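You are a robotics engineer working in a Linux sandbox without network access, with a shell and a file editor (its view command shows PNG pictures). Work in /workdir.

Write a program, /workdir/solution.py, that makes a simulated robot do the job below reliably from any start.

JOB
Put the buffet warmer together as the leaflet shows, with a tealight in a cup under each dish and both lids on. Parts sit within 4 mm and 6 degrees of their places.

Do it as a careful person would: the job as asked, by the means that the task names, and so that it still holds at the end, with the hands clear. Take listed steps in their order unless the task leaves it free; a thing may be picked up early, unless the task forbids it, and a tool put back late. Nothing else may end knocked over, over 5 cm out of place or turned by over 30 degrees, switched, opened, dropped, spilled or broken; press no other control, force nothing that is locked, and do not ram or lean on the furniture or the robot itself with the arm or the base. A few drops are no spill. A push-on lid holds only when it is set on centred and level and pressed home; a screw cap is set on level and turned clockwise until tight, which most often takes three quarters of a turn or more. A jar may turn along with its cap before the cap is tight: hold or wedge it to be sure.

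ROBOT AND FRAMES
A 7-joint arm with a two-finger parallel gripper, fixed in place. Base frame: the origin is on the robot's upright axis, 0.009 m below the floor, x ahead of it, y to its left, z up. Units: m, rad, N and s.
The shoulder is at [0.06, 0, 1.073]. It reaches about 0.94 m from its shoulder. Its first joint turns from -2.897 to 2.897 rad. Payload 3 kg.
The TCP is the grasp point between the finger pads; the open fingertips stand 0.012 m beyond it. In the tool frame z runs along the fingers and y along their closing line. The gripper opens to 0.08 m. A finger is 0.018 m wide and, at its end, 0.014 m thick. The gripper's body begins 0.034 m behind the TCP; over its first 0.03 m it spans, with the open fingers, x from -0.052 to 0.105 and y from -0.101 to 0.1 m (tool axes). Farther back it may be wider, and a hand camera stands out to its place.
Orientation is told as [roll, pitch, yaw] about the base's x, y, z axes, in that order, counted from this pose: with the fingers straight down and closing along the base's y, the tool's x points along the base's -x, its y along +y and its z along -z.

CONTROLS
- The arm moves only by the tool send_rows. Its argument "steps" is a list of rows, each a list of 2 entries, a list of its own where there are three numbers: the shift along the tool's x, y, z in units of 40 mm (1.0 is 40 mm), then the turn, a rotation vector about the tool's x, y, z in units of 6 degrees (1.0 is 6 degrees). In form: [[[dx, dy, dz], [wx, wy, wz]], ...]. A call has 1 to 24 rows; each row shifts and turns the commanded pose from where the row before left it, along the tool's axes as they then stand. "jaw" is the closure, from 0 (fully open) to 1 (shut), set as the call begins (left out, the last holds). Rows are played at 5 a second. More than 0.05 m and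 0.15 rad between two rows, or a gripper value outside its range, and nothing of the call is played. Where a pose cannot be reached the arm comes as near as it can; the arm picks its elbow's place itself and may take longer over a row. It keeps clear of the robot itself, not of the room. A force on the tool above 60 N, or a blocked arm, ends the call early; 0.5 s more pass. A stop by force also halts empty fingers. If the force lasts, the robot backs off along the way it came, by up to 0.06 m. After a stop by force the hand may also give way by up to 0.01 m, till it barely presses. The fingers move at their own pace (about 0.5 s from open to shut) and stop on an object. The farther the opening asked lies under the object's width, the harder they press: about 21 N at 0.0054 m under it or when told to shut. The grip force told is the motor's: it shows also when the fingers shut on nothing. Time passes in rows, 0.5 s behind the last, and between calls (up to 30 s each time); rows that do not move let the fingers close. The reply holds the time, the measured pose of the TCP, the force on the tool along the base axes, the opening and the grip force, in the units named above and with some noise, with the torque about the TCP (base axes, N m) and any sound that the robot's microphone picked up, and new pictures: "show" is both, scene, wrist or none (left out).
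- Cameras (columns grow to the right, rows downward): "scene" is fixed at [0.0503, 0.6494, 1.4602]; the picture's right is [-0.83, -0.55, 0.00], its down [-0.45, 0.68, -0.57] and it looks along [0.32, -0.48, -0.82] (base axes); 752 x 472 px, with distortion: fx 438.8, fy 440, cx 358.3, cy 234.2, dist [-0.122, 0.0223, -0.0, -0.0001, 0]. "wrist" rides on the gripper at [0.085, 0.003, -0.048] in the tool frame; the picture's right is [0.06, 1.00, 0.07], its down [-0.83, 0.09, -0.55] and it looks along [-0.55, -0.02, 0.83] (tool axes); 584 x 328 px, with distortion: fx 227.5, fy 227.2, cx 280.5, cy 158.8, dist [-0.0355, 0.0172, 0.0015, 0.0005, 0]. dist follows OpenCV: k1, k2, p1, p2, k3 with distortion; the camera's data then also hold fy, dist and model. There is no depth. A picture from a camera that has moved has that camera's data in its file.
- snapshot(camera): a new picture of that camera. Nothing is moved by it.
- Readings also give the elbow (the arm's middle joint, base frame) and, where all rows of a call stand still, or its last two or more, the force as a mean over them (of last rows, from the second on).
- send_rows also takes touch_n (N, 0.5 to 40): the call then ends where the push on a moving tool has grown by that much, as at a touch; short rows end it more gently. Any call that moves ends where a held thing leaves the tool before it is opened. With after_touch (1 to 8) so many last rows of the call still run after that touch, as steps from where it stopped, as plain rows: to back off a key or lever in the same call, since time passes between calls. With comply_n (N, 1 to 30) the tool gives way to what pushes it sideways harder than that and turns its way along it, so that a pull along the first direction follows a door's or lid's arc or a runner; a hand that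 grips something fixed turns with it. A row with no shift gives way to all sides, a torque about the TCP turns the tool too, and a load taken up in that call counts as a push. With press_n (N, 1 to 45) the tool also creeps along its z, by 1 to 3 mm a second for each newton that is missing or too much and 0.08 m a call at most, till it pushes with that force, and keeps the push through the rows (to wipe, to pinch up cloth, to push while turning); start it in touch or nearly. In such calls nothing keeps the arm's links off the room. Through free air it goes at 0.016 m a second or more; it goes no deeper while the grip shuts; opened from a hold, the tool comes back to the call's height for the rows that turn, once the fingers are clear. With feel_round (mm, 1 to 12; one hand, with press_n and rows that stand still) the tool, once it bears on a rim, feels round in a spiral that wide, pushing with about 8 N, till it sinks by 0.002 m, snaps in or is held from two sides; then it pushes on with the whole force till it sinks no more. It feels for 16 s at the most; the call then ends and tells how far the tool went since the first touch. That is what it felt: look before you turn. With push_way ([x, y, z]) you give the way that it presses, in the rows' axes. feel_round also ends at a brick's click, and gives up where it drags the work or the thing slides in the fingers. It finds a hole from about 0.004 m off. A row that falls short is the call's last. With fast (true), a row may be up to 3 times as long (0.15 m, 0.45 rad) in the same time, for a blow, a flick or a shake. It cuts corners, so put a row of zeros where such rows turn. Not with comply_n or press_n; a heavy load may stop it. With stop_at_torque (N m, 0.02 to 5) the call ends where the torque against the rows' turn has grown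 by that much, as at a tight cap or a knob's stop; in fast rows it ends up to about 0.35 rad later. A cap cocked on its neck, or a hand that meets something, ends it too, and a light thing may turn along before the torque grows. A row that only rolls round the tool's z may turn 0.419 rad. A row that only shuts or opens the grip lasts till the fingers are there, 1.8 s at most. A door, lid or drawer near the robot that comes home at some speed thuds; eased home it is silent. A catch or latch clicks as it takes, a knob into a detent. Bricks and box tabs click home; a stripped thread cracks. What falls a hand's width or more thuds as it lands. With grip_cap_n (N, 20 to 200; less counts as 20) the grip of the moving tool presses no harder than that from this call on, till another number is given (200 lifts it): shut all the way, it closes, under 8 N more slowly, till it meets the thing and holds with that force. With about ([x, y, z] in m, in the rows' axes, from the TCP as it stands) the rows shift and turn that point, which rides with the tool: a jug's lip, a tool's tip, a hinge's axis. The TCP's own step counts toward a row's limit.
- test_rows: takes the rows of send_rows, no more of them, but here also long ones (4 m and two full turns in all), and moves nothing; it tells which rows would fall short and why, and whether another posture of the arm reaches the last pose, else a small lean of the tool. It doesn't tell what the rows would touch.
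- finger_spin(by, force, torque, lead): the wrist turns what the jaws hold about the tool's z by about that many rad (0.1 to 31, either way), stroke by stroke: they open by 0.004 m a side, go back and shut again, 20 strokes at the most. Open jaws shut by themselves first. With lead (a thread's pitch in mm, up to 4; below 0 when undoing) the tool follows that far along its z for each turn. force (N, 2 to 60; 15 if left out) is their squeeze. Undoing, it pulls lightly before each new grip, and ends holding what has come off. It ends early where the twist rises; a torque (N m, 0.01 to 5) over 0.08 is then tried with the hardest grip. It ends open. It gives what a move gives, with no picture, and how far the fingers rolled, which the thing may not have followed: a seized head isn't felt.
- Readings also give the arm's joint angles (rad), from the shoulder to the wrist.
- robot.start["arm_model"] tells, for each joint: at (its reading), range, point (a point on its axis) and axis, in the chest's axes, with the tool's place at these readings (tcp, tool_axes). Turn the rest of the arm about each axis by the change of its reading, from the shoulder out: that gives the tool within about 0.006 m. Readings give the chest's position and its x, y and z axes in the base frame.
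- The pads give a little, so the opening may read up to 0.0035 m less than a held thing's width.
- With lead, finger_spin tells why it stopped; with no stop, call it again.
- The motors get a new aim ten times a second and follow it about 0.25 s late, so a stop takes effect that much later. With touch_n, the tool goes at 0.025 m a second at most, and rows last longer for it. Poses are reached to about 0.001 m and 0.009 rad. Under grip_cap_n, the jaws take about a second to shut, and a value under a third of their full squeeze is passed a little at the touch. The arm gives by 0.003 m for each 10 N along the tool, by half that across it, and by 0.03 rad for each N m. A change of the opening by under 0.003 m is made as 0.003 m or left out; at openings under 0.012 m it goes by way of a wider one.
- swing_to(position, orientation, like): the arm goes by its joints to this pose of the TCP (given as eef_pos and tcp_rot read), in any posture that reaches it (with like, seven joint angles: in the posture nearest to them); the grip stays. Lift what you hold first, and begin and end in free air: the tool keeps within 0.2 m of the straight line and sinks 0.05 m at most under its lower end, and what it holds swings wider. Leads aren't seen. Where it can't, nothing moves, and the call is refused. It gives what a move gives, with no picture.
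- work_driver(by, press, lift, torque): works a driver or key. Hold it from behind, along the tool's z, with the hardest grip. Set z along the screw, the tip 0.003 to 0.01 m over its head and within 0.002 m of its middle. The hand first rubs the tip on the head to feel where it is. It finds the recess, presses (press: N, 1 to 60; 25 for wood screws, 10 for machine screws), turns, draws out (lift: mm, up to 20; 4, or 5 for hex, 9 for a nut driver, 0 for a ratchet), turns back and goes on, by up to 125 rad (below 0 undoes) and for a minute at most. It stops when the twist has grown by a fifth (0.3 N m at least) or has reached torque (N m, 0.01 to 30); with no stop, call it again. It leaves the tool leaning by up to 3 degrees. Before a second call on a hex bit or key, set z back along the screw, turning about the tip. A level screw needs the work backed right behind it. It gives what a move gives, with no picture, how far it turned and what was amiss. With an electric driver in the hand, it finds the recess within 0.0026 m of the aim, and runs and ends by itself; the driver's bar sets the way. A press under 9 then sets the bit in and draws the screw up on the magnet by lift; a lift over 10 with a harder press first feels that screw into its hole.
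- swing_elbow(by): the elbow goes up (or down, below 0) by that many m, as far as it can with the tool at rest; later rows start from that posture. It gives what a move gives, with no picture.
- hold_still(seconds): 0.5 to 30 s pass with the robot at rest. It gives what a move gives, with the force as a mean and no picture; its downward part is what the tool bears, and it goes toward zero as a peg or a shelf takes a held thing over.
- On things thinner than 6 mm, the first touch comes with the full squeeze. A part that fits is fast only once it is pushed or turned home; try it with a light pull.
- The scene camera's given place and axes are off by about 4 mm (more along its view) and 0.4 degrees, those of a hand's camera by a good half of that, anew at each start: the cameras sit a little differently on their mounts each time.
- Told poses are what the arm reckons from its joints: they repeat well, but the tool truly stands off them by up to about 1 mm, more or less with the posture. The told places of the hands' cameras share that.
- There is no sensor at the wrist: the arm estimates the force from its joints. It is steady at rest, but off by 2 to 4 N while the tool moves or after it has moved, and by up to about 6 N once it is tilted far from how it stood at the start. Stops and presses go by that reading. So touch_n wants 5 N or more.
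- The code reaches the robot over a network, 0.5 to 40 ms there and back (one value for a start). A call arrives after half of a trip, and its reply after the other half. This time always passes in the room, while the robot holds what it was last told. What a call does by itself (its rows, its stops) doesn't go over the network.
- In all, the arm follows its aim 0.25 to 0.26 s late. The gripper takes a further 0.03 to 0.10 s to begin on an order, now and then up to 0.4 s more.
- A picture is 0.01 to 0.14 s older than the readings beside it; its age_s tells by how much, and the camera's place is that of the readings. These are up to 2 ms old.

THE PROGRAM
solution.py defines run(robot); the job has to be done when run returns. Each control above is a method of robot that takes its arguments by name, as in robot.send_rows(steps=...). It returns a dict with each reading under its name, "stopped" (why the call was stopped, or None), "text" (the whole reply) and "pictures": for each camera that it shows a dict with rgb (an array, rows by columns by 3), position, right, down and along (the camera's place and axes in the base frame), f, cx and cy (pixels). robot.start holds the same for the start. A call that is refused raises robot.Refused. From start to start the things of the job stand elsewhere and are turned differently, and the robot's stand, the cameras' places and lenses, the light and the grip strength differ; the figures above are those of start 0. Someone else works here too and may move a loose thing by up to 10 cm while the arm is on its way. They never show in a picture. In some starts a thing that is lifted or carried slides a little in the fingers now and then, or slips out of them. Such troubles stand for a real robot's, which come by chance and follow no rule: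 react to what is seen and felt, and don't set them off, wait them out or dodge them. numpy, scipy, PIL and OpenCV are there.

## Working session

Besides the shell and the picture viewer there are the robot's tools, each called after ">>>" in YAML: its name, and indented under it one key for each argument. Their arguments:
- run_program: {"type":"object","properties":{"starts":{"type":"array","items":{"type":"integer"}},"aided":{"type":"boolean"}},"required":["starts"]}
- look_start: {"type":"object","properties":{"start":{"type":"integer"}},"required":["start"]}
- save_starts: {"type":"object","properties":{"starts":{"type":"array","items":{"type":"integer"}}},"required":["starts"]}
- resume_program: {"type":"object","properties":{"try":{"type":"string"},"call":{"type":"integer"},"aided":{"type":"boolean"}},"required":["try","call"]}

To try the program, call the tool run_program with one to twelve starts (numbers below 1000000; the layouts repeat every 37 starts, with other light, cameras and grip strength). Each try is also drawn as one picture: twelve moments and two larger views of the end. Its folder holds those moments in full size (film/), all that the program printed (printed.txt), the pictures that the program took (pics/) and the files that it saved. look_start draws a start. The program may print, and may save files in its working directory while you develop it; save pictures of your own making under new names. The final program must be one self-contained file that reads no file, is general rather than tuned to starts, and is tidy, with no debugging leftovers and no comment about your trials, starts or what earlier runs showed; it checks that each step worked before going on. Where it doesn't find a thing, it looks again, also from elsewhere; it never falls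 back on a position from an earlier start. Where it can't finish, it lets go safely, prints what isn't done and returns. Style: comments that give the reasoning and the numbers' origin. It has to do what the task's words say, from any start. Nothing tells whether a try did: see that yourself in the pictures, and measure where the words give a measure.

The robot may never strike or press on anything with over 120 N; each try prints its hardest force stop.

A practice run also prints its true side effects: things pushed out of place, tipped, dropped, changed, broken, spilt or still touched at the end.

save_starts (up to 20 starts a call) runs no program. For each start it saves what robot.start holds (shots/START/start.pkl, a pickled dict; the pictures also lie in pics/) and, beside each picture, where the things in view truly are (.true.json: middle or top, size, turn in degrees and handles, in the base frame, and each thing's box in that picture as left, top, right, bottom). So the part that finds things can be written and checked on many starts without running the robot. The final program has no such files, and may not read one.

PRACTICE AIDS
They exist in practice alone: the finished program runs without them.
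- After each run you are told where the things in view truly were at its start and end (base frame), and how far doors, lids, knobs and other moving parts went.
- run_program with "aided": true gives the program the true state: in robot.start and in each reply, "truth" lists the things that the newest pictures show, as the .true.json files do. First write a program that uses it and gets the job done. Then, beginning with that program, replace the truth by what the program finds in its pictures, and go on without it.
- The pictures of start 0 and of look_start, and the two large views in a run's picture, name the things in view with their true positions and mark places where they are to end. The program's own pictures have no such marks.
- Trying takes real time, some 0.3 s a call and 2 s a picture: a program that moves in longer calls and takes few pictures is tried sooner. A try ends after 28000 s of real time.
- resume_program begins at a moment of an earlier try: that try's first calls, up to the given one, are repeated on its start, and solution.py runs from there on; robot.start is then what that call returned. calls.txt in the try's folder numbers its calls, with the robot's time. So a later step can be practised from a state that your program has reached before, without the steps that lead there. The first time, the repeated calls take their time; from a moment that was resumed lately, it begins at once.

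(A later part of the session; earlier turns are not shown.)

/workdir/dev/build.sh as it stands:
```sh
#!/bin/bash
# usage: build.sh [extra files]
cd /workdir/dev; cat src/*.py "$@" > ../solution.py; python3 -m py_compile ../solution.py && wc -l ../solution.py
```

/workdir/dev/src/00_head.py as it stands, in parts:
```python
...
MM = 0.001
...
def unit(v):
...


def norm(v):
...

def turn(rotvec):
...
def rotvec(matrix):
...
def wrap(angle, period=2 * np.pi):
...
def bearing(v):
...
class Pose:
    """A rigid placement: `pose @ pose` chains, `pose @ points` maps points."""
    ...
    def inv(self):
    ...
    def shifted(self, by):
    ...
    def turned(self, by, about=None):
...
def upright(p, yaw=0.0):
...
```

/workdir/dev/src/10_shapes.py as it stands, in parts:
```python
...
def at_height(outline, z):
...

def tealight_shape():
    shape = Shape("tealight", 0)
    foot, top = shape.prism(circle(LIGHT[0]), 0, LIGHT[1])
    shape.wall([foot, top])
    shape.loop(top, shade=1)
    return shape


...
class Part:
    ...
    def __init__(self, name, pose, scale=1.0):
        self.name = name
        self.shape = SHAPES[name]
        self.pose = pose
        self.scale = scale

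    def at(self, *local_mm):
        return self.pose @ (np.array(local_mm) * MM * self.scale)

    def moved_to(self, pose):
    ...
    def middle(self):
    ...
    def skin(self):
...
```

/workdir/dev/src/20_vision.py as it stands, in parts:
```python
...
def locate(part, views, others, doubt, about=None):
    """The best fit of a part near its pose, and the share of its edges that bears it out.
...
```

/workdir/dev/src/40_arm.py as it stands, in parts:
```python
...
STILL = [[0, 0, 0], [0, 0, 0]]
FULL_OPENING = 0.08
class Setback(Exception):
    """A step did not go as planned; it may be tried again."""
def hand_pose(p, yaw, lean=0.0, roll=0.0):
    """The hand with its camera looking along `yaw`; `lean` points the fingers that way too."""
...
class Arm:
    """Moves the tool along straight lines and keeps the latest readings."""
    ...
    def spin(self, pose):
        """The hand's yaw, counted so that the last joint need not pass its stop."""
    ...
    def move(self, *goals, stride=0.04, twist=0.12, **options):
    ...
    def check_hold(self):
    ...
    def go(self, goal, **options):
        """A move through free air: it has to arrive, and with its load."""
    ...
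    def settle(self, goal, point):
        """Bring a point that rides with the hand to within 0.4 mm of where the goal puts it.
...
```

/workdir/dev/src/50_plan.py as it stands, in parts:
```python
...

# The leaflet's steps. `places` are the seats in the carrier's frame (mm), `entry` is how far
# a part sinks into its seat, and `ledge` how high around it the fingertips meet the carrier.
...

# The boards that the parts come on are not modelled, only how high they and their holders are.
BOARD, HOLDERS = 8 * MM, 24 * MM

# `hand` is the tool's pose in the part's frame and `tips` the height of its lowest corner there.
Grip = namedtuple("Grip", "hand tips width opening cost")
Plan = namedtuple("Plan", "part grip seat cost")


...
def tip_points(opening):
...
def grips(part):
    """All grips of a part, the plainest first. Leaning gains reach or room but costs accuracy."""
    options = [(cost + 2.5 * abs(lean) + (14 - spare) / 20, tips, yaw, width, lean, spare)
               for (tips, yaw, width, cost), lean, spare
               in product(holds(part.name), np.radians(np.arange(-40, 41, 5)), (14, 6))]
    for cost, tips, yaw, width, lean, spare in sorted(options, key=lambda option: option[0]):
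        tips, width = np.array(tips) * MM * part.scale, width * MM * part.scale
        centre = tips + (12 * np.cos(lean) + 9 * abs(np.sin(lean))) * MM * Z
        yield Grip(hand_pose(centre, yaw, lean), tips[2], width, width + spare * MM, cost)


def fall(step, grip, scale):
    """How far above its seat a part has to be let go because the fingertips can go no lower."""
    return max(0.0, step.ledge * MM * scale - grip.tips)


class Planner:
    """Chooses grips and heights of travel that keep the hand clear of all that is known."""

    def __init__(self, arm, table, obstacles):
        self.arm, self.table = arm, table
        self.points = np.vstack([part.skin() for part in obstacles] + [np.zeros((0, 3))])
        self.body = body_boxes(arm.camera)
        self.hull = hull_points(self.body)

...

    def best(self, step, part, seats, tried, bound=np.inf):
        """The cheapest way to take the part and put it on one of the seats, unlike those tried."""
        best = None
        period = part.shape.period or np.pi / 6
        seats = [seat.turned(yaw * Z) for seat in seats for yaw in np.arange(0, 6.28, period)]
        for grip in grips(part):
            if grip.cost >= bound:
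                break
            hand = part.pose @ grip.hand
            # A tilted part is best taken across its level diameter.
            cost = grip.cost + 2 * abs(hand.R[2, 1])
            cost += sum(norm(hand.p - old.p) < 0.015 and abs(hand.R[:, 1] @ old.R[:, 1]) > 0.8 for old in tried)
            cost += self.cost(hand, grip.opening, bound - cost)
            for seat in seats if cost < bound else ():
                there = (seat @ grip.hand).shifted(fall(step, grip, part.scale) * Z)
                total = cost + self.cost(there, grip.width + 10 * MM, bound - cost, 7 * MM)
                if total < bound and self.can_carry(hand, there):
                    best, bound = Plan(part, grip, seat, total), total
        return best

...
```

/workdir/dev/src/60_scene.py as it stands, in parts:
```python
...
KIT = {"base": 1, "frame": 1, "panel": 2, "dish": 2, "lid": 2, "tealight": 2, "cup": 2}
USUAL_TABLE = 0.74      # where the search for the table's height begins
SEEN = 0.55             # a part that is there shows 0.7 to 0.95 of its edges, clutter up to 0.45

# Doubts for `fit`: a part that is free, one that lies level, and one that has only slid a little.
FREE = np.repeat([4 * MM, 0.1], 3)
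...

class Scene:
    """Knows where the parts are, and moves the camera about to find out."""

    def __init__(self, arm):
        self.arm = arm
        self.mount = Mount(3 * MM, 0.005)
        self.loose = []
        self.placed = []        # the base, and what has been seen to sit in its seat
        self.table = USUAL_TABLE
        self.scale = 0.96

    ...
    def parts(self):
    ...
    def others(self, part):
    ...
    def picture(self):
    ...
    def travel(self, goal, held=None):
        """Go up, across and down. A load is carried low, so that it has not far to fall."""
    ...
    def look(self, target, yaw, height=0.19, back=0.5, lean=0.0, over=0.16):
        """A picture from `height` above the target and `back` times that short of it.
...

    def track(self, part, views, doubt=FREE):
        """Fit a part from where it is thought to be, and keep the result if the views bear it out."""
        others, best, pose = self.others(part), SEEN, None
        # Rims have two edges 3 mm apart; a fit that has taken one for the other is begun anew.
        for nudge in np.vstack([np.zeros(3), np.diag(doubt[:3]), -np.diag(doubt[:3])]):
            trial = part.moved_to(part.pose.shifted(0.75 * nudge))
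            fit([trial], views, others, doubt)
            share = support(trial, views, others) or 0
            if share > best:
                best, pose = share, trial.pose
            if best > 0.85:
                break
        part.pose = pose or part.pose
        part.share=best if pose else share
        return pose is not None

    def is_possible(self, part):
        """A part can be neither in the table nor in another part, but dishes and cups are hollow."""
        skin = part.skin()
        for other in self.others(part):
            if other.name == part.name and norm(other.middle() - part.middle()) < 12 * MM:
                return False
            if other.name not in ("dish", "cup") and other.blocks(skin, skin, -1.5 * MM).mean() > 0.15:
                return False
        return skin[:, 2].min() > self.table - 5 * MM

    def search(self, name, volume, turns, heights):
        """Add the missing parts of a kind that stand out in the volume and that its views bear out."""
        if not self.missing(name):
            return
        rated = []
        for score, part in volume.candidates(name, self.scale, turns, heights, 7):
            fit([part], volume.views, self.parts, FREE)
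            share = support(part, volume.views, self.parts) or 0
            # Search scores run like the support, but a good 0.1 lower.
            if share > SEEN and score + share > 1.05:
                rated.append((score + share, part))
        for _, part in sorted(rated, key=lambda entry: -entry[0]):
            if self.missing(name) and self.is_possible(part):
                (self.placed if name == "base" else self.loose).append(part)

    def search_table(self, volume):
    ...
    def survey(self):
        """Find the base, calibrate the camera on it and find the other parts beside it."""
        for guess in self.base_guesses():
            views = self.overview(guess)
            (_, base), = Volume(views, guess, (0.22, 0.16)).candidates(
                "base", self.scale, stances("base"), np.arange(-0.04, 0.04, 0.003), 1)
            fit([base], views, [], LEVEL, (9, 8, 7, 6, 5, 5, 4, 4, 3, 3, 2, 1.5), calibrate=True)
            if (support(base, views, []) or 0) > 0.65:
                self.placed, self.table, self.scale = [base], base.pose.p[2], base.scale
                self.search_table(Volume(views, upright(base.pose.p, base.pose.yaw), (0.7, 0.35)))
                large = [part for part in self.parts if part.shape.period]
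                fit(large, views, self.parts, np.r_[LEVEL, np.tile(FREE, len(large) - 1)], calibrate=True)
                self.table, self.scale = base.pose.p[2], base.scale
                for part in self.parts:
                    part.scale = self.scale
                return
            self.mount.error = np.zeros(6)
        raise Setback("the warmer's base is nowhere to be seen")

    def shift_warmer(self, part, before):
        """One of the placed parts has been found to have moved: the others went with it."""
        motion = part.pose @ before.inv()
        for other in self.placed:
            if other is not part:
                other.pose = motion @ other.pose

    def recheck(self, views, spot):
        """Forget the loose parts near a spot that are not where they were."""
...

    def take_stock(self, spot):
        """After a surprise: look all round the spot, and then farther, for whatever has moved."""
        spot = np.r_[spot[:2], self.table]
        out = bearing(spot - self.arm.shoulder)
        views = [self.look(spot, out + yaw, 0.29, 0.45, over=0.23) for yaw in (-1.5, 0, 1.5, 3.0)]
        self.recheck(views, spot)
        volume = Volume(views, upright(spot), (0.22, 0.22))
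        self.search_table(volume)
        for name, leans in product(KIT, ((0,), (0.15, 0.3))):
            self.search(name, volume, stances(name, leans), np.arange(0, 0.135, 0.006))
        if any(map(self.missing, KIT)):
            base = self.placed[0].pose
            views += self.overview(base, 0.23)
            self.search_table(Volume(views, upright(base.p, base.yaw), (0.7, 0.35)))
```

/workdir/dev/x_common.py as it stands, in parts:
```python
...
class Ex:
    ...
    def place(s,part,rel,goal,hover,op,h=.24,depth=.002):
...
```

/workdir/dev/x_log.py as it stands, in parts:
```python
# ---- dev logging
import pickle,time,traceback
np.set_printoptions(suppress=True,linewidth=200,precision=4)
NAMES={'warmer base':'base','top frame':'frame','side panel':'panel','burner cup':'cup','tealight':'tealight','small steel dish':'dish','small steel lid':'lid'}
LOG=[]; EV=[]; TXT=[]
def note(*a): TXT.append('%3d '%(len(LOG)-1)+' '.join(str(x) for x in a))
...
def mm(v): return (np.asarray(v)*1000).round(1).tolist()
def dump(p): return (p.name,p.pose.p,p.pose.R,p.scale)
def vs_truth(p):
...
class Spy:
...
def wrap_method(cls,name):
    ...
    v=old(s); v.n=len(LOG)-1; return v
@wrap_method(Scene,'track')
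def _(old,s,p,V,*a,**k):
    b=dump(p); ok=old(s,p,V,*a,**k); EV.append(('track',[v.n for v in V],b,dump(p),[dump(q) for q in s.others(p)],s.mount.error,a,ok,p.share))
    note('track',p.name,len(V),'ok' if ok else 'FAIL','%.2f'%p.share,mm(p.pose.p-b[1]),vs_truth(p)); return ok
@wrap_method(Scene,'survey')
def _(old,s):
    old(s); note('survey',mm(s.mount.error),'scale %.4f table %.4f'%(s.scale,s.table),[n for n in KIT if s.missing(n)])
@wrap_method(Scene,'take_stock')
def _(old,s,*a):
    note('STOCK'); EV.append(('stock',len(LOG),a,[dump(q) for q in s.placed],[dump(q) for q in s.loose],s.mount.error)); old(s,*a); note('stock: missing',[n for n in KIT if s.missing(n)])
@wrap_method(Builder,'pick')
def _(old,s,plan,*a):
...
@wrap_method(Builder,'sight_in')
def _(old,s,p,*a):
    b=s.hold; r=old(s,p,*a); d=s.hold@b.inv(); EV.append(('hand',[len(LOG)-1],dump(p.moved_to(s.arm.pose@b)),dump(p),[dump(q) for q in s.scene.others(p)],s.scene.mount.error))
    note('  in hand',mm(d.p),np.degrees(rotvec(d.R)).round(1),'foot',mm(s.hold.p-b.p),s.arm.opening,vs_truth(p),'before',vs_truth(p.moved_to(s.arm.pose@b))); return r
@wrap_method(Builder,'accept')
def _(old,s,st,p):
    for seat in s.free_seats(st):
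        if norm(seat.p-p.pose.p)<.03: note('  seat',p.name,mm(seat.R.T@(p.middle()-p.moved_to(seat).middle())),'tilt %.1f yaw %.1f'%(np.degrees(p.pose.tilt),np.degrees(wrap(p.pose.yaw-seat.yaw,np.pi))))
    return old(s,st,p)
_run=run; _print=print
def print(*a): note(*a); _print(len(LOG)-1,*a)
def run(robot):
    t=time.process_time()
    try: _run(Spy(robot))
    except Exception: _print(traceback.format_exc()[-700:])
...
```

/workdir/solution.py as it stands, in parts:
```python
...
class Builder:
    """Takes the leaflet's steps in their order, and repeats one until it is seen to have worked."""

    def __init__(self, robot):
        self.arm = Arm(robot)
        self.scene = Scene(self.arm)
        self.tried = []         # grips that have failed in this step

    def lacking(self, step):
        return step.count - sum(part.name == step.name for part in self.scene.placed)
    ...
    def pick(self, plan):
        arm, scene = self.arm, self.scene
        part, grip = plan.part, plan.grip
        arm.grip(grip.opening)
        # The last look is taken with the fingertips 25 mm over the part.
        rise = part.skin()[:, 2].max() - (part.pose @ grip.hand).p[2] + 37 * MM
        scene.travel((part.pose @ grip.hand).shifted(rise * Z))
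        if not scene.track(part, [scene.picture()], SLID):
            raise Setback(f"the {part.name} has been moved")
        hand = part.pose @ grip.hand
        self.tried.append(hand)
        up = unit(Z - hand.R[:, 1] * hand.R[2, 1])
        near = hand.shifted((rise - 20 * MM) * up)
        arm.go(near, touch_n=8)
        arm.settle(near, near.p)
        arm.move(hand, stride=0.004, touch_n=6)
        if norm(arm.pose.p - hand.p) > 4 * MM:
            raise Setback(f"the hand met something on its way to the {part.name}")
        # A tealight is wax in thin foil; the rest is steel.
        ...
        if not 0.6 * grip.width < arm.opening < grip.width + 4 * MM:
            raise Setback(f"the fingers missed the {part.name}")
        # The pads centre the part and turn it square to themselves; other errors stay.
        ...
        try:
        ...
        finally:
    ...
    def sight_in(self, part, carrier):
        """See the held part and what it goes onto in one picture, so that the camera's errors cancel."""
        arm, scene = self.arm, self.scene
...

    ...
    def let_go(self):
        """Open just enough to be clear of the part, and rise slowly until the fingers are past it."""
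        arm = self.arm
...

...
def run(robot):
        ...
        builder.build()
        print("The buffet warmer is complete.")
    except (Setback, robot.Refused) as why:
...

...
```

```bash
cd /workdir/dev; python3 - <<'EOF'
s=open('src/10_shapes.py').read()
s=s.replace("""        self.scale = scale

    def at(""","""        self.scale = scale
        self.seat = None        # where it has been seen to sit in the warmer

    def at(""")
open('src/10_shapes.py','w').write(s)

s=open('src/50_plan.py').read()
a=s.index("# The leaflet's steps."); b=s.index("# The boards that")
s=s[:a]+'''# The leaflet's steps. `places` are the seats in the carrier's frame (mm), `entry` is how far a
# part sinks into its seat, and `ledge` how high above its foot the fingertips have to stay to
# clear the carrier by 2 mm: fingers that rest on it would drag it along as they open.
Step = namedtuple("Step", "name count carrier places yaw entry ledge")
STEPS = {step.name: step for step in (
    Step("cup", 2, "base", ((57, 0, 9), (-57, 0, 9)), 0, 4, 5),
    Step("tealight", 2, "cup", ((0, 0, 3.8),), 0, 12, 13),
    Step("panel", 2, "base", ((122, 0, 8.7), (-122, 0, 8.7)), np.pi / 2, 18, 20),
    Step("frame", 1, "base", ((0, 0, 107.2),), 0, 10, 0),
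    Step("dish", 2, "frame", ((57, 0, -44.6), (-57, 0, -44.6)), 0, 47, 49),
    Step("lid", 2, "dish", ((0, 0, 43.7),), 0, 6, 8),
)}

'''+s[b:]
s=s.replace('''Grip = namedtuple("Grip", "hand tips width opening cost")
Plan = namedtuple("Plan", "part grip seat cost")
''','''Grip = namedtuple("Grip", "hand width opening cost")
Plan = namedtuple("Plan", "part grip seat cost")


class Seat(namedtuple("Seat", "carrier place")):
    """A place on a carrier. It moves with that, but is always taken to be level."""

    @property
    def pose(self):
        return upright(self.carrier.pose.p, self.carrier.pose.yaw) @ self.place
''').replace("# `hand` is the tool's pose in the part's frame and `tips` the height of its lowest corner there.","# `hand` is the tool's pose in the part's frame.")
s=s.replace("hand_pose(centre, yaw, lean), tips[2], width","hand_pose(centre, yaw, lean), width")
a=s.index("def fall("); b=s.index("class Planner")
s=s[:a]+'''def fall(part, hand, width):
    """How far above its seat a part has to be let go because the fingertips can go no lower."""
    return max(0.0, STEPS[part.name].ledge * MM * part.scale - (hand @ tip_points(width))[:, 2].min())


'''+s[b:]
s=s.replace("def best(self, step, part,","def best(self, part,")
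s=s.replace("seats = [seat.turned(yaw * Z) for seat in seats for yaw in np.arange(0, 6.28, period)]","seats = [Seat(carrier, place.turned(yaw * Z))\n                 for carrier, place in seats for yaw in np.arange(0, 6.28, period)]")
s=s.replace("there = (seat @ grip.hand).shifted(fall(step, grip, part.scale) * Z)","there = (seat.pose @ grip.hand).shifted(fall(part, grip.hand, grip.width) * Z)")
open('src/50_plan.py','w').write(s)

s=open('src/60_scene.py').read()
a=s.index("# Doubts for `fit`"); b=s.index("class Scene")
s=s[:a]+'''# Doubts for `fit`, in a part's own axes: one that is free, one that lies level, and one that can
# only have slid a little. The panels can lean 2.4 degrees, which shifts the frame by 4.5 mm.
FREE = np.repeat([4 * MM, 0.1], 3)
LEVEL = np.array([0.01, 0.01, 0.01, 0.001, 0.001, 0.05])
SLID = np.array([1.5 * MM, 1.5 * MM, 0.05 * MM, 2e-4, 2e-4, 0.01])
SWAYED = np.array([5 * MM, 1.5 * MM, 0.05 * MM, 2e-4, 2e-4, 0.01])
LEANING = np.array([1 * MM, 0.5 * MM, 0.05 * MM, 0.05, 2e-4, 0.005])
IN_SEAT = {"base": SLID, "cup": SLID, "tealight": SLID, "panel": LEANING, "frame": SWAYED, "dish": SLID, "lid": SLID}


'''+s[b:]
a=s.index("    def track("); b=s.index("    def is_possible")
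s=s[:a]+'''    def shift(self, part, motion):
        """Move a part together with all that it carries."""
        part.pose = motion @ part.pose
        for rider in self.placed:
            if rider.seat and rider.seat.carrier is part:
                self.shift(rider, motion)

    def track(self, part, views, doubt=FREE):
        """Follow a part from where it is thought to be. Returns its support, None if it is hidden."""
        pose, share = locate(part, views, self.others(part), doubt)
        if share and share > SEEN:
            self.shift(part, pose @ part.pose.inv())
        return share

    def confirm(self, part, views, doubt=FREE):
        return (self.track(part, views, doubt) or 0) > SEEN

    def review(self, views, spot):
        """Follow all parts near a spot. Forget and return those whose place is plainly empty."""
        gone = []
        framed = any(part.name == "frame" for part in self.placed)
        for part in self.parts:
            # Once the frame is on, the base and the panels are mostly hidden, and held fast.
            if norm((part.pose.p - spot)[:2]) < (0.3 if part in self.placed else 0.15):
                share = self.track(part, views, IN_SEAT[part.name] if part in self.placed else FREE)
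                if share is not None and share < GONE and not (framed and part.name in ("base", "panel")):
                    gone.append(part)
        for part in gone:
            self.forget(part)
        return gone

    def forget(self, part):
        for group in (self.placed, self.loose):
            if part in group:
                group.remove(part)
        for rider in [rider for rider in self.placed if rider.seat and rider.seat.carrier is part]:
            self.forget(rider)

'''+s[b:]
s=s.replace("SEEN = 0.55             # a part that is there shows 0.7 to 0.95 of its edges, clutter up to 0.45","SEEN, GONE = 0.55, 0.42     # a part that is there shows 0.7 to 0.95 of its edges, clutter up to 0.45")
a=s.index("    def shift_warmer"); b=s.index("    def take_stock")
s=s[:a]+s[b:]
s=s.replace("self.recheck(views, spot)","self.review(views, spot, SEEN)").replace("def review(self, views, spot):","def review(self, views, spot, least=GONE):").replace("share < GONE and","share < least and")
s=s.replace("""            base = self.placed[0].pose
""","""            base = self.base.pose
""")
s=s.replace("""                (self.placed if name == "base" else self.loose).append(part)
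""","""                self.add(part)

    def add(self, part):
        if part.name == "base":
            self.base, self.placed = part, [part]
        else:
            self.loose.append(part)
""")
s=s.replace("""                self.placed, self.table, self.scale = [base], base.pose.p[2], base.scale
""","""                self.add(base)
                self.table, self.scale = base.pose.p[2], base.scale
""")
s=s.replace("""        self.loose = []
""","""        self.base = None
        self.loose = []
""")
open('src/60_scene.py','w').write(s)
EOF
cat > src/70_job.py <<'EOF'

# ---------------------------------------------------------------- building

MOST_SETBACKS = 12

# How far a part may sit off its grip, along and about the tool's axes. Flat pads leave it free
# only in their own plane; the frame and a dish also sag in their pinch, and a knob may roll.
IN_HAND = {name: np.array([2 * MM, 0.3 * MM, 2 * MM, 0.003, 0.04, 0.001]) for name in STEPS}
IN_HAND["frame"] = np.array([2 * MM, 0.3 * MM, 2 * MM, 0.04, 0.04, 0.001])
IN_HAND["dish"] = np.array([2 * MM, 0.5 * MM, 2 * MM, 0.06, 0.04, 0.001])
IN_HAND["lid"] = np.array([2 * MM, 0.5 * MM, 2 * MM, 0.02, 0.04, 0.04])
DISH_SAG = np.radians(2.5)

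# Should a part catch on its seat's edge, it is aimed this much to each side in turn.
ASIDES = MM * np.array([(0, 0, 0), (0, 0, 0), (0, 1.5, 0), (0, -1.5, 0), (1.5, 0, 0), (-1.5, 0, 0)])


def offset(part, seat):
    return part.middle() - part.moved_to(seat.pose).middle()


def is_sunk(part, seat):
    """Is the part down in its seat, well within the 4 mm and 6 degrees asked, but for leaning panels?"""
    off = offset(part, seat)
    play = 9 * MM if part.name in ("panel", "frame") else 3.2 * MM
    askew = abs(wrap(part.pose.yaw - seat.pose.yaw, np.pi)) if part.shape.period else 0
    # A part that hangs on a rim or a tab stands at least 4 mm higher at one side.
    uneven = np.ptp(part.shape.skin[:, :2] @ part.pose.R[2, :2])
    return norm(off[:2]) < play and abs(off[2]) < 2.5 * MM and askew < 0.06 and uneven < 3 * MM


def leans(part):
    """A panel stands by itself up to 1.7 degrees; beyond, it rests on its channel and takes the frame along."""
    if part.name == "panel":
        return part.pose.tilt > np.radians(1)
    return norm(offset(part, part.seat)[:2]) > 2.2 * MM


class Builder:
    """Takes the leaflet's steps in their order, and repeats one until it is seen to have worked."""

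    def __init__(self, robot):
        self.arm = Arm(robot)
        self.scene = Scene(self.arm)
        self.tried = []         # grips that have failed in this step
        self.spot = None        # where the work is, and so where to look after a setback
        self.held = None        # the part in the fingers,
        self.hold = None        # its pose in the tool's frame
        self.origin = None      # and the pose that it was taken from

    def lacking(self):
        """The steps that are still open, each with its number of parts."""
        names = [part.name for part in self.scene.placed]
        return {name: step.count - names.count(name) for name, step in STEPS.items()
                if names.count(name) < step.count}

    def free_seats(self, name):
        step, placed = STEPS[name], self.scene.placed
        seats = [Seat(carrier, upright(np.array(place) * MM * carrier.scale, step.yaw))
                 for carrier in placed if carrier.name == step.carrier for place in step.places]
        return [seat for seat in seats
                if not any(part.name == name and norm(offset(part, seat)) < 0.02 for part in placed)]

    def accept(self, part):
        """Count a loose part as placed if it sits in one of the free seats."""
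        part.seat = next((seat for seat in self.free_seats(part.name) if is_sunk(part, seat)), None)
        if part.seat:
            self.scene.loose.remove(part)
            self.scene.placed.append(part)
            self.tried = []
        return bool(part.seat)

    def plan(self, name, parts, seats):
        best = None
        for part in parts:
            planner = Planner(self.arm, self.scene.table, self.scene.others(part))
            best = planner.best(part, seats, self.tried, best.cost if best else np.inf) or best
        if not best:
            raise Setback(f"no {name} is in sight and within reach")
        return best

    def examine(self, part, yaw, last=False):
        """Measure a part and its neighbours from close by: along `yaw`, first or `last`, and from the side."""
        arm, scene = self.arm, self.scene
        self.spot = part.middle()
        aside = yaw - np.copysign(1.4, yaw - bearing(self.spot - arm.shoulder) - 0.8)
        scene.travel(arm.pose.at_height(max(arm.pose.p[2], scene.table + 0.17)))
        arm.grip(FULL_OPENING)
        views = [scene.look(self.spot, way) for way in ((aside, yaw) if last else (yaw, aside))]
        for gone in scene.review(views, self.spot):
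            self.spot = gone.middle()
            raise Setback(f"a {gone.name} is not where it should be")
        if not scene.confirm(part, views):
            raise Setback(f"the {part.name} cannot be made out")

    def grasp(self, plan):
        arm, scene = self.arm, self.scene
        part, grip = plan.part, plan.grip
        arm.grip(grip.opening)
        # The last look is taken with the fingertips 25 mm over the part.
        rise = part.skin()[:, 2].max() - (part.pose @ grip.hand).p[2] + 37 * MM
        scene.travel((part.pose @ grip.hand).shifted(rise * Z))
        share = scene.track(part, [scene.picture()], SLID)
        if share is not None and share < GONE:
            raise Setback(f"the {part.name} has been moved")
        hand = part.pose @ grip.hand
        self.tried.append(hand)
        up = unit(Z - hand.R[:, 1] * hand.R[2, 1])
        near = hand.shifted((rise - 20 * MM) * up)
        arm.go(near, touch_n=8)
        arm.settle(near, near.p)
        arm.move(hand, stride=0.003, touch_n=6)
        if norm(arm.pose.p - hand.p) > 4 * MM:
            raise Setback(f"the hand met something on its way to the {part.name}")
        # A tealight is wax in thin foil; the rest is steel.
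        arm.grip(0, 6, grip_cap_n=25 if part.name == "tealight" else 60)
        if not 0.6 * grip.width < arm.opening < grip.width + 4 * MM:
            arm.grip(grip.opening)
            raise Setback(f"the fingers missed the {part.name}")
        # The pads centre the part and turn it square to themselves; other errors stay.
        error = hand.inv() @ arm.pose
        self.hold = (grip.hand @ Pose(error.p * (1, 0, 1), turn(rotvec(error.R) * Y))).inv()
        self.held, self.origin, arm.held_width = part, arm.pose @ self.hold, arm.opening

    def carry(self, goal):
        """Take the held part to 25 mm over where it would begin to sink into a seat at the goal."""
        part = self.held
        part.pose = self.arm.pose @ self.hold
        over = goal.shifted((STEPS[part.name].entry * part.scale + 25) * MM * Z)
        self.scene.travel(over @ self.hold.inv(), part)

    def sight_in(self, seat):
        """See the held part and what it goes onto in one picture, so that the camera's errors cancel."""
        arm, scene, part = self.arm, self.scene, self.held
        view = scene.picture()
        arm.check_hold()
        part.pose = arm.pose @ self.hold
        pose, share = locate(part, [view], scene.others(part), IN_HAND[part.name], arm.pose)
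        if share and share > SEEN:
            part.pose, self.hold = pose, arm.pose.inv() @ pose
        # A dish goes where the frame sways.
        for carrier in [seat.carrier.seat.carrier] * (part.name == "lid") + [seat.carrier] if part.name == "lid" else [seat.carrier]:
            share = scene.track(carrier, [view], IN_SEAT[carrier.name])
            if share is not None and share < GONE:
                self.spot = carrier.middle()
                raise Setback(f"the {carrier.name} is not where it was")

    def lower(self, goal):
        """Lower the held part gently to the goal. Returns whether it got there; if not, it is raised again."""
        arm, part = self.arm, self.held
        over = goal.shifted((STEPS[part.name].entry * part.scale + 4) * MM * Z)
        arm.move(over @ self.hold.inv(), touch_n=8)
        arm.settle(over @ self.hold.inv(), over.p)
        arm.check_hold()
        # Half a millimetre too deep presses with under 2 N. A stop comes 0.25 s late, so slowly.
        depth = over.p[2] - goal.p[2] - (fall(part, self.hold.inv(), arm.opening) or -0.5 * MM)
        if arm.move(arm.pose.shifted(-depth * Z), stride=max(1.5 * MM, depth / 22), touch_n=6):
            arm.move(arm.pose.shifted(MM * Z))
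        arm.check_hold()

    def is_down(self, goal):
        """A part that has caught on an edge is 4 mm and more too high."""
        left = (self.arm.pose @ self.hold).p[2] - goal.p[2]
        return left - fall(self.held, self.hold.inv(), self.arm.opening) < 3.2 * MM

    def let_go(self):
        """Open just enough to be clear of the part, and rise slowly until the fingers are past it."""
        arm = self.arm
        self.held.pose = arm.pose @ self.hold
        self.held, arm.held_width = None, 0
        arm.grip(arm.opening + 10 * MM, 4)
        arm.move(arm.pose.shifted(0.04 * Z), stride=0.01)

    def set_down(self, seat):
        part = self.held
        for aside in ASIDES:
            self.carry(seat.pose)
            self.sight_in(seat)
            self.lower(seat.pose @ Pose(aside))
            # The far end of the frame can pry the fingers apart before a touch is felt.
            if part.name == "frame" and self.is_down(seat.pose):
                self.sight_in(seat)
            if self.is_down(seat.pose):
                self.let_go()
                part.pose = seat.pose
                return
        raise Setback(f"the {part.name} does not go into its seat")

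    def put_back(self):
        for aside in ASIDES[1:]:
            self.carry(self.origin)
            self.lower(self.origin @ Pose(aside))
            if self.is_down(self.origin):
                break
        self.let_go()

    def add_one(self, name):
        arm, scene = self.arm, self.scene
        loose = [part for part in scene.loose if part.name == name]
        part, grip, *_ = self.plan(name, loose, self.free_seats(name))
        self.examine(part, arm.spin(part.pose @ grip.hand), last=True)
        if self.accept(part):
            return
        plan = self.plan(name, [part], self.free_seats(name))
        self.grasp(plan)
        arm.go(arm.pose.shifted(25 * MM * Z), stride=0.006)
        if name == "dish":
            self.hold = self.hold.turned(np.copysign(DISH_SAG, self.hold.p[1]) * X, np.zeros(3))
        self.set_down(plan.seat)
        self.examine(part, arm.spin(arm.pose))
        if not self.accept(part):
            raise Setback(f"the {name} does not sit right")

    def straighten(self):
        """Stand leaning panels upright: each by itself, or both by the frame once that is on."""
        arm, placed = self.arm, self.scene.placed
        top = [part for part in placed if part.name == "frame"] or [part for part in placed if part.name == "panel"]
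        for part in filter(leans, top * 2):
            plan = self.plan(part.name, [part], [])
            self.examine(part, arm.spin(part.pose @ plan.grip.hand), last=True)
            if leans(part):
                self.grasp(plan)
                goal = part.seat.pose
                goal = goal.turned(np.pi * round((part.pose.yaw - goal.yaw) / np.pi) * Z).at_height(self.origin.p[2])
                arm.settle(goal @ self.hold.inv(), (goal @ self.hold.inv()).p)
                self.let_go()
                self.examine(part, arm.spin(arm.pose))

    def withdraw(self):
        """Put back what is held, and rise clear of everything."""
        arm = self.arm
        try:
            if self.held:
                arm.check_hold()
                self.put_back()
        except Setback:
            self.held.pose = arm.pose @ self.hold
            self.spot = self.held.middle()
            if arm.opening > 0.7 * arm.held_width:
                arm.move(arm.pose.at_height(self.scene.table + 14 * MM), stride=0.003, touch_n=6)
                self.let_go()
            self.held, arm.held_width = None, 0
        arm.move(arm.pose.at_height(max(arm.pose.p[2], self.scene.table + 0.23)), stride=0.015)
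        arm.grip(FULL_OPENING)

    def build(self):
        self.scene.survey()
        self.spot = self.scene.base.middle()
        for setbacks in range(MOST_SETBACKS):
            try:
                if setbacks:
                    self.withdraw()
                    self.scene.take_stock(self.spot)
                    self.straighten()
                while self.lacking():
                    self.add_one(next(iter(self.lacking())))
                    self.straighten()
                return
            except (Setback, self.arm.robot.Refused) as why:
                print(f"Setback: {why}.")
        raise Setback("there were too many setbacks")


def run(robot):
    builder = Builder(robot)
    try:
        builder.build()
        print("The buffet warmer is complete.")
    except (Setback, robot.Refused) as why:
        left = ", ".join(f"{count} x {name}" for name, count in builder.lacking().items())
        print(f"Stopped, because {why}. Not done: {left or 'setting the top straight'}.")
    builder.withdraw()
EOF
python3 - <<'EOF'
s=open('/workdir/dev/src/70_job.py').read()
s=s.replace('''[seat.carrier.seat.carrier] * (part.name == "lid") + [seat.carrier] if part.name == "lid" else [seat.carrier]''','''(seat.carrier.seat.carrier, seat.carrier) if part.name == "lid" else (seat.carrier,)''')
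s=s.replace(" Returns whether it got there; if not, it is raised again.","")
open('/workdir/dev/src/70_job.py','w').write(s)
s=open('/workdir/dev/src/50_plan.py').read()
s=s.replace('''            for seat in seats if cost < bound else ():
''','''            if cost < bound and not seats:
                best, bound = Plan(part, grip, None, cost), cost
            for seat in seats if cost < bound else ():
''').replace("put it on one of the seats, unlike those tried.","put it on one of the seats, if any; unlike those tried.")
open('/workdir/dev/src/50_plan.py','w').write(s)
s=open('/workdir/dev/x_log.py').read()
a=s.index("@wrap_method(Scene,'track')"); b=s.index("@wrap_method(Scene,'survey')")
s=s[:a]+'''@wrap_method(Scene,'track')
def _(old,s,p,V,*a,**k):
    b=dump(p); sh=old(s,p,V,*a,**k); EV.append(('track',[v.n for v in V],b,dump(p),[dump(q) for q in s.others(p)],s.mount.error,a,sh))
    if sh is not None and (sys._getframe(2).f_code.co_name!='review' or sh<.65 or norm(p.pose.p-b[1])>.002): note('track',p.name,len(V),'%.2f'%sh,mm(p.pose.p-b[1]),vs_truth(p))
    return sh
'''+s[b:]
s=s.replace("import pickle,time","import sys,pickle,time").replace("(Builder,'pick')","(Builder,'grasp')")
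s=s.replace('''def _(old,s,p,*a):
    b=s.hold; r=old(s,p,*a);''','''def _(old,s,*a):
    p=s.held; b=s.hold; r=old(s,*a);''')
a=s.index("@wrap_method(Builder,'accept')"); b=s.index("_run=run")
s=s[:a]+'''@wrap_method(Builder,'accept')
def _(old,s,p):
    for seat in s.free_seats(p.name):
        seat=seat.pose
        if norm(seat.p-p.pose.p)<.03: note('  seat',p.name,mm(seat.R.T@(p.middle()-p.moved_to(seat).middle())),'tilt %.1f yaw %.1f'%(np.degrees(p.pose.tilt),np.degrees(wrap(p.pose.yaw-seat.yaw,np.pi))))
    return old(s,p)
@wrap_method(Builder,'is_down')
def _(old,s,g):
    r=old(s,g); note('  down',r,mm((s.arm.pose@s.hold).p-g.p),'fall',mm(fall(s.held,s.hold.inv(),s.arm.opening)),s.arm.force); return r
'''+s[b:]
open('/workdir/dev/x_log.py','w').write(s)
EOF
./build.sh x_log.py
```

```text
1542 ../solution.py
```

```bash
cd /workdir/dev; python3 - <<'EOF'
s=open('src/70_job.py').read()
s=s.replace('''        part = self.held
        part.pose = self.arm.pose @ self.hold
''','''        arm, part = self.arm, self.held
        arm.go(arm.pose.shifted(25 * MM * Z), stride=0.006)
        part.pose = arm.pose @ self.hold
''').replace('''        self.grasp(plan)
        arm.go(arm.pose.shifted(25 * MM * Z), stride=0.006)
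''','''        self.grasp(plan)
''')
open('src/70_job.py','w').write(s)
s=open('x_log.py').read()
a=s.index("def run(robot)")
s=s[:a]+'''def judge(spy):
    T=spy.send_rows(steps=[STILL],show='both').get('truth')
    if not T: return
    B=[t for l in LOG for t in l[2].get('truth') or [] if t['name']=='warmer base'][-1]
    b=upright([*B['centre'][:2],B['foot_top_z'][0]],np.radians(B['yaw'])); sc=[t['size'][0]/.28 for l in LOG for t in l[2].get('truth') or [] if t['name']=='top frame'][0]
    out=[]
    for nm,x in (('cup',57),('tealight',57),('panel',122),('frame',0),('dish',57),('lid',57)):
        for l in LOG[::-1]:
            ts=[t for t in l[2].get('truth') or [] if NAMES.get(t['name'])==nm]
            if len(ts)>=KIT[nm]: break
        ds=[((b.inv()@t['centre'])*1000,t['tilt']) for t in ts]
        out.append(nm[0]+' '+' '.join('%.0f,%.0f,z%.0f'%(d[0]-np.sign(d[0])*x*sc,d[1],d[2]/sc)+('t%d'%tl if tl else '') for d,tl in ds))
    print('|'.join(out))
def run(robot):
    t=time.process_time(); spy=Spy(robot)
    try: _run(spy); judge(spy)
    except Exception: _print(traceback.format_exc()[-700:])
    note('cpu',time.process_time()-t); pickle.dump((LOG,EV),open('log.pkl','wb')); open('notes.txt','w').write('\\n'.join(TXT)+'\\n')
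'''
open('x_log.py','w').write(s)
EOF
./build.sh x_log.py
```

```text
1555 ../solution.py
```

>>> run_program:
  starts: [9,7,0]
  aided: true

```text
start 9: the program ran to its end; ended at 1397 s after 694 calls; force stops 0; side effects: none; picture: runs/010_start9/film.png
truly, at the start (base frame, m): warmer base middle [0.567, 0.477, 0.75], turned -49.0 degrees; top frame middle [0.435, 0.37, 0.752], turned 124.0 degrees; side panel middle [0.724, 0.281, 0.798], turned 133.0 degrees; burner cup middle [0.577, 0.235, 0.752], turned 41.0 degrees; tealight middle [0.682, 0.085, 0.749], turned 30.0 degrees; small steel dish middle [0.236, 0.55, 0.769], turned 71.0 degrees; small steel lid middle [0.145, 0.682, 0.761], turned -171.0 degrees; side panel middle [0.748, 0.314, 0.798], turned 133.0 degrees; burner cup middle [0.661, 0.16, 0.752], turned 144.0 degrees; tealight middle [0.634, 0.267, 0.756], turned 79.0 degrees; small steel dish middle [0.364, 0.65, 0.769], turned -21.0 degrees; small steel lid middle [0.267, 0.769, 0.761], turned 103.0 degrees; serving board middle [0.274, 0.66, 0.741], turned -57.0 degrees
truly, at the end (base frame, m): warmer base middle [0.567, 0.477, 0.75], turned -49.0 degrees; top frame middle [0.569, 0.473, 0.855], turned 131.0 degrees; side panel middle [0.645, 0.386, 0.799], turned -139.0 degrees; small steel dish middle [0.534, 0.513, 0.822], turned -50.0 degrees; small steel lid middle [0.145, 0.682, 0.761], turned -171.0 degrees; side panel middle [0.491, 0.565, 0.799], turned -139.0 degrees; small steel dish middle [0.605, 0.43, 0.822], turned -49.0 degrees; small steel lid middle [0.267, 0.769, 0.761], turned 103.0 degrees; buffet warmer leaflet middle [0.838, 0.563, 0.87], turned -61.0 degrees; slotted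 board middle [0.677, 0.248, 0.749], turned -47.0 degrees; serving board middle [0.274, 0.66, 0.741], turned -57.0 degrees
301 Setback: a tealight is not where it should be.
319 Setback: a base is not where it should be.
412 Setback: the dish has been moved.
500 Setback: the frame has been moved.
511 Setback: no panel is in sight and within reach.
522 Setback: no panel is in sight and within reach.
533 Setback: no panel is in sight and within reach.
544 Setback: no panel is in sight and within reach.
580 Setback: no cup is in sight and within reach.
617 Setback: no cup is in sight and within reach.
654 Setback: no cup is in sight and within reach.
691 Setback: no cup is in sight and within reach.
691 Stopped, because there were too many setbacks. Not done: 2 x cup, 2 x tealight, 2 x panel, 1 x frame, 2 x dish, 2 x lid.
694 c -1,0,z17 -0,2,z17|t 1,1,z25 -1,-0,z25|p 2,-1,z64t2 2,0,z64t2|f 4,-1,z122|d 6,-1,z88 5,-2,z88|l -376,-184,z25 -362,-35,z25

start 7: the program ran to its end; ended at 1139 s after 638 calls; force stops 0; side effects: none; picture: runs/010_start7/film.png
truly, at the start (base frame, m): warmer base middle [0.617, 0.385, 0.761], turned -50.0 degrees; top frame middle [0.475, 0.269, 0.763], turned -50.0 degrees; side panel middle [0.769, 0.179, 0.807], turned -88.0 degrees; burner cup middle [0.643, 0.147, 0.764], turned 81.0 degrees; tealight middle [0.705, 0.189, 0.767], turned -43.0 degrees; small steel dish middle [0.421, 0.707, 0.78], turned 37.0 degrees; small steel lid middle [0.484, 0.577, 0.772], turned 104.0 degrees; side panel middle [0.805, 0.233, 0.807], turned 134.0 degrees; burner cup middle [0.728, 0.09, 0.764], turned 8.0 degrees; tealight middle [0.805, 0.048, 0.76], turned 160.0 degrees; small steel dish middle [0.279, 0.635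, 0.78], turned -98.0 degrees; small steel lid middle [0.364, 0.497, 0.772], turned 147.0 degrees
truly, at the end (base frame, m): warmer base middle [0.617, 0.385, 0.761], turned -50.0 degrees; top frame middle [0.619, 0.381, 0.863], turned -50.0 degrees; side panel middle [0.544, 0.471, 0.808], turned -140.0 degrees; small steel dish middle [0.654, 0.339, 0.831], turned -50.0 degrees; small steel lid middle [0.484, 0.577, 0.772], turned 104.0 degrees; side panel middle [0.692, 0.297, 0.808], turned -140.0 degrees; small steel dish middle [0.585, 0.42, 0.831], turned -50.0 degrees; small steel lid middle [0.364, 0.497, 0.772], turned 147.0 degrees; buffet warmer leaflet middle [0.894, 0.514, 0.881], turned -46.0 degrees; slotted board middle [0.737, 0.153, 0.76], turned -49.0 degrees; serving board middle [0.389, 0.593, 0.752], turned -48.0 degrees
294 Setback: a tealight is not where it should be.
312 Setback: a base is not where it should be.
400 Setback: the frame has been moved.
547 Setback: the hand met something on its way to the frame.
558 Setback: no frame is in sight and within reach.
569 Setback: no frame is in sight and within reach.
580 Setback: no frame is in sight and within reach.
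591 Setback: no frame is in sight and within reach.
602 Setback: no frame is in sight and within reach.
613 Setback: no frame is in sight and within reach.
624 Setback: no frame is in sight and within reach.
635 Setback: no frame is in sight and within reach.
635 Stopped, because there were too many setbacks. Not done: 2 x lid.
638 c -0,1,z17 0,-1,z17|t 0,-1,z25 1,0,z25|p 1,-1,z63t2 1,1,z63t2|f 4,-1,z122|d 6,-1,z88 6,-2,z88|l -179,22,z25 -195,-122,z25

start 0: the program ran to its end; ended at 25 s after 15 calls; force stops 0; side effects: none; picture: runs/010_start0/film.png
truly, at the start (base frame, m): warmer base middle [0.691, 0.434, 0.763], turned -55.0 degrees; top frame middle [0.548, 0.332, 0.764], turned -49.0 degrees; side panel middle [0.82, 0.205, 0.811], turned 123.0 degrees; burner cup middle [0.689, 0.145, 0.765], turned -16.0 degrees; tealight middle [0.762, 0.184, 0.769], turned -140.0 degrees; small steel dish middle [0.407, 0.769, 0.782], turned 46.0 degrees; small steel lid middle [0.326, 0.633, 0.773], turned 140.0 degrees; side panel middle [0.835, 0.227, 0.811], turned 122.0 degrees; burner cup middle [0.727, 0.095, 0.765], turned -95.0 degrees; tealight middle [0.809, 0.119, 0.769], turned 62.0 degrees; small steel dish middle [0.513, 0.647, 0.782], turned -108.0 degrees; small steel lid middle [0.424, 0.534, 0.773], turned -12.0 degrees
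truly, at the end (base frame, m): warmer base middle [0.691, 0.434, 0.763], turned -55.0 degrees; top frame middle [0.548, 0.332, 0.764], turned -49.0 degrees; side panel middle [0.82, 0.205, 0.811], turned 123.0 degrees; burner cup middle [0.689, 0.145, 0.765], turned -16.0 degrees; tealight middle [0.762, 0.184, 0.769], turned -140.0 degrees; small steel dish middle [0.407, 0.769, 0.782], turned 46.0 degrees; small steel lid middle [0.326, 0.633, 0.773], turned 140.0 degrees; side panel middle [0.835, 0.227, 0.811], turned 122.0 degrees; burner cup middle [0.727, 0.095, 0.765], turned -95.0 degrees; tealight middle [0.809, 0.119, 0.769], turned 62.0 degrees; small steel dish middle [0.513, 0.647, 0.782], turned -108.0 degrees; small steel lid middle [0.424, 0.534, 0.773], turned -12.0 degrees; slotted board middle [0.778, 0.178, 0.761], turned -57.0 degrees; buffet warmer leaflet middle [0.937, 0.584, 0.882], turned -50.0 degrees; serving board middle [0.419, 0.642, 0.753], turned -41.0 degrees
12 Stopped, because the hand fell short of its aim (None). Not done: 2 x cup, 2 x tealight, 2 x panel, 1 x frame, 2 x dish, 2 x lid.
15 c 179,-167,z16 242,-165,z16|t 189,-85,z20 269,-84,z20|p 140,-26,z62 131,-1,z62|f 2,-176,z15|d -381,-40,z33 -220,-24,z33|l -316,-185,z24 -178,-161,z24
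```

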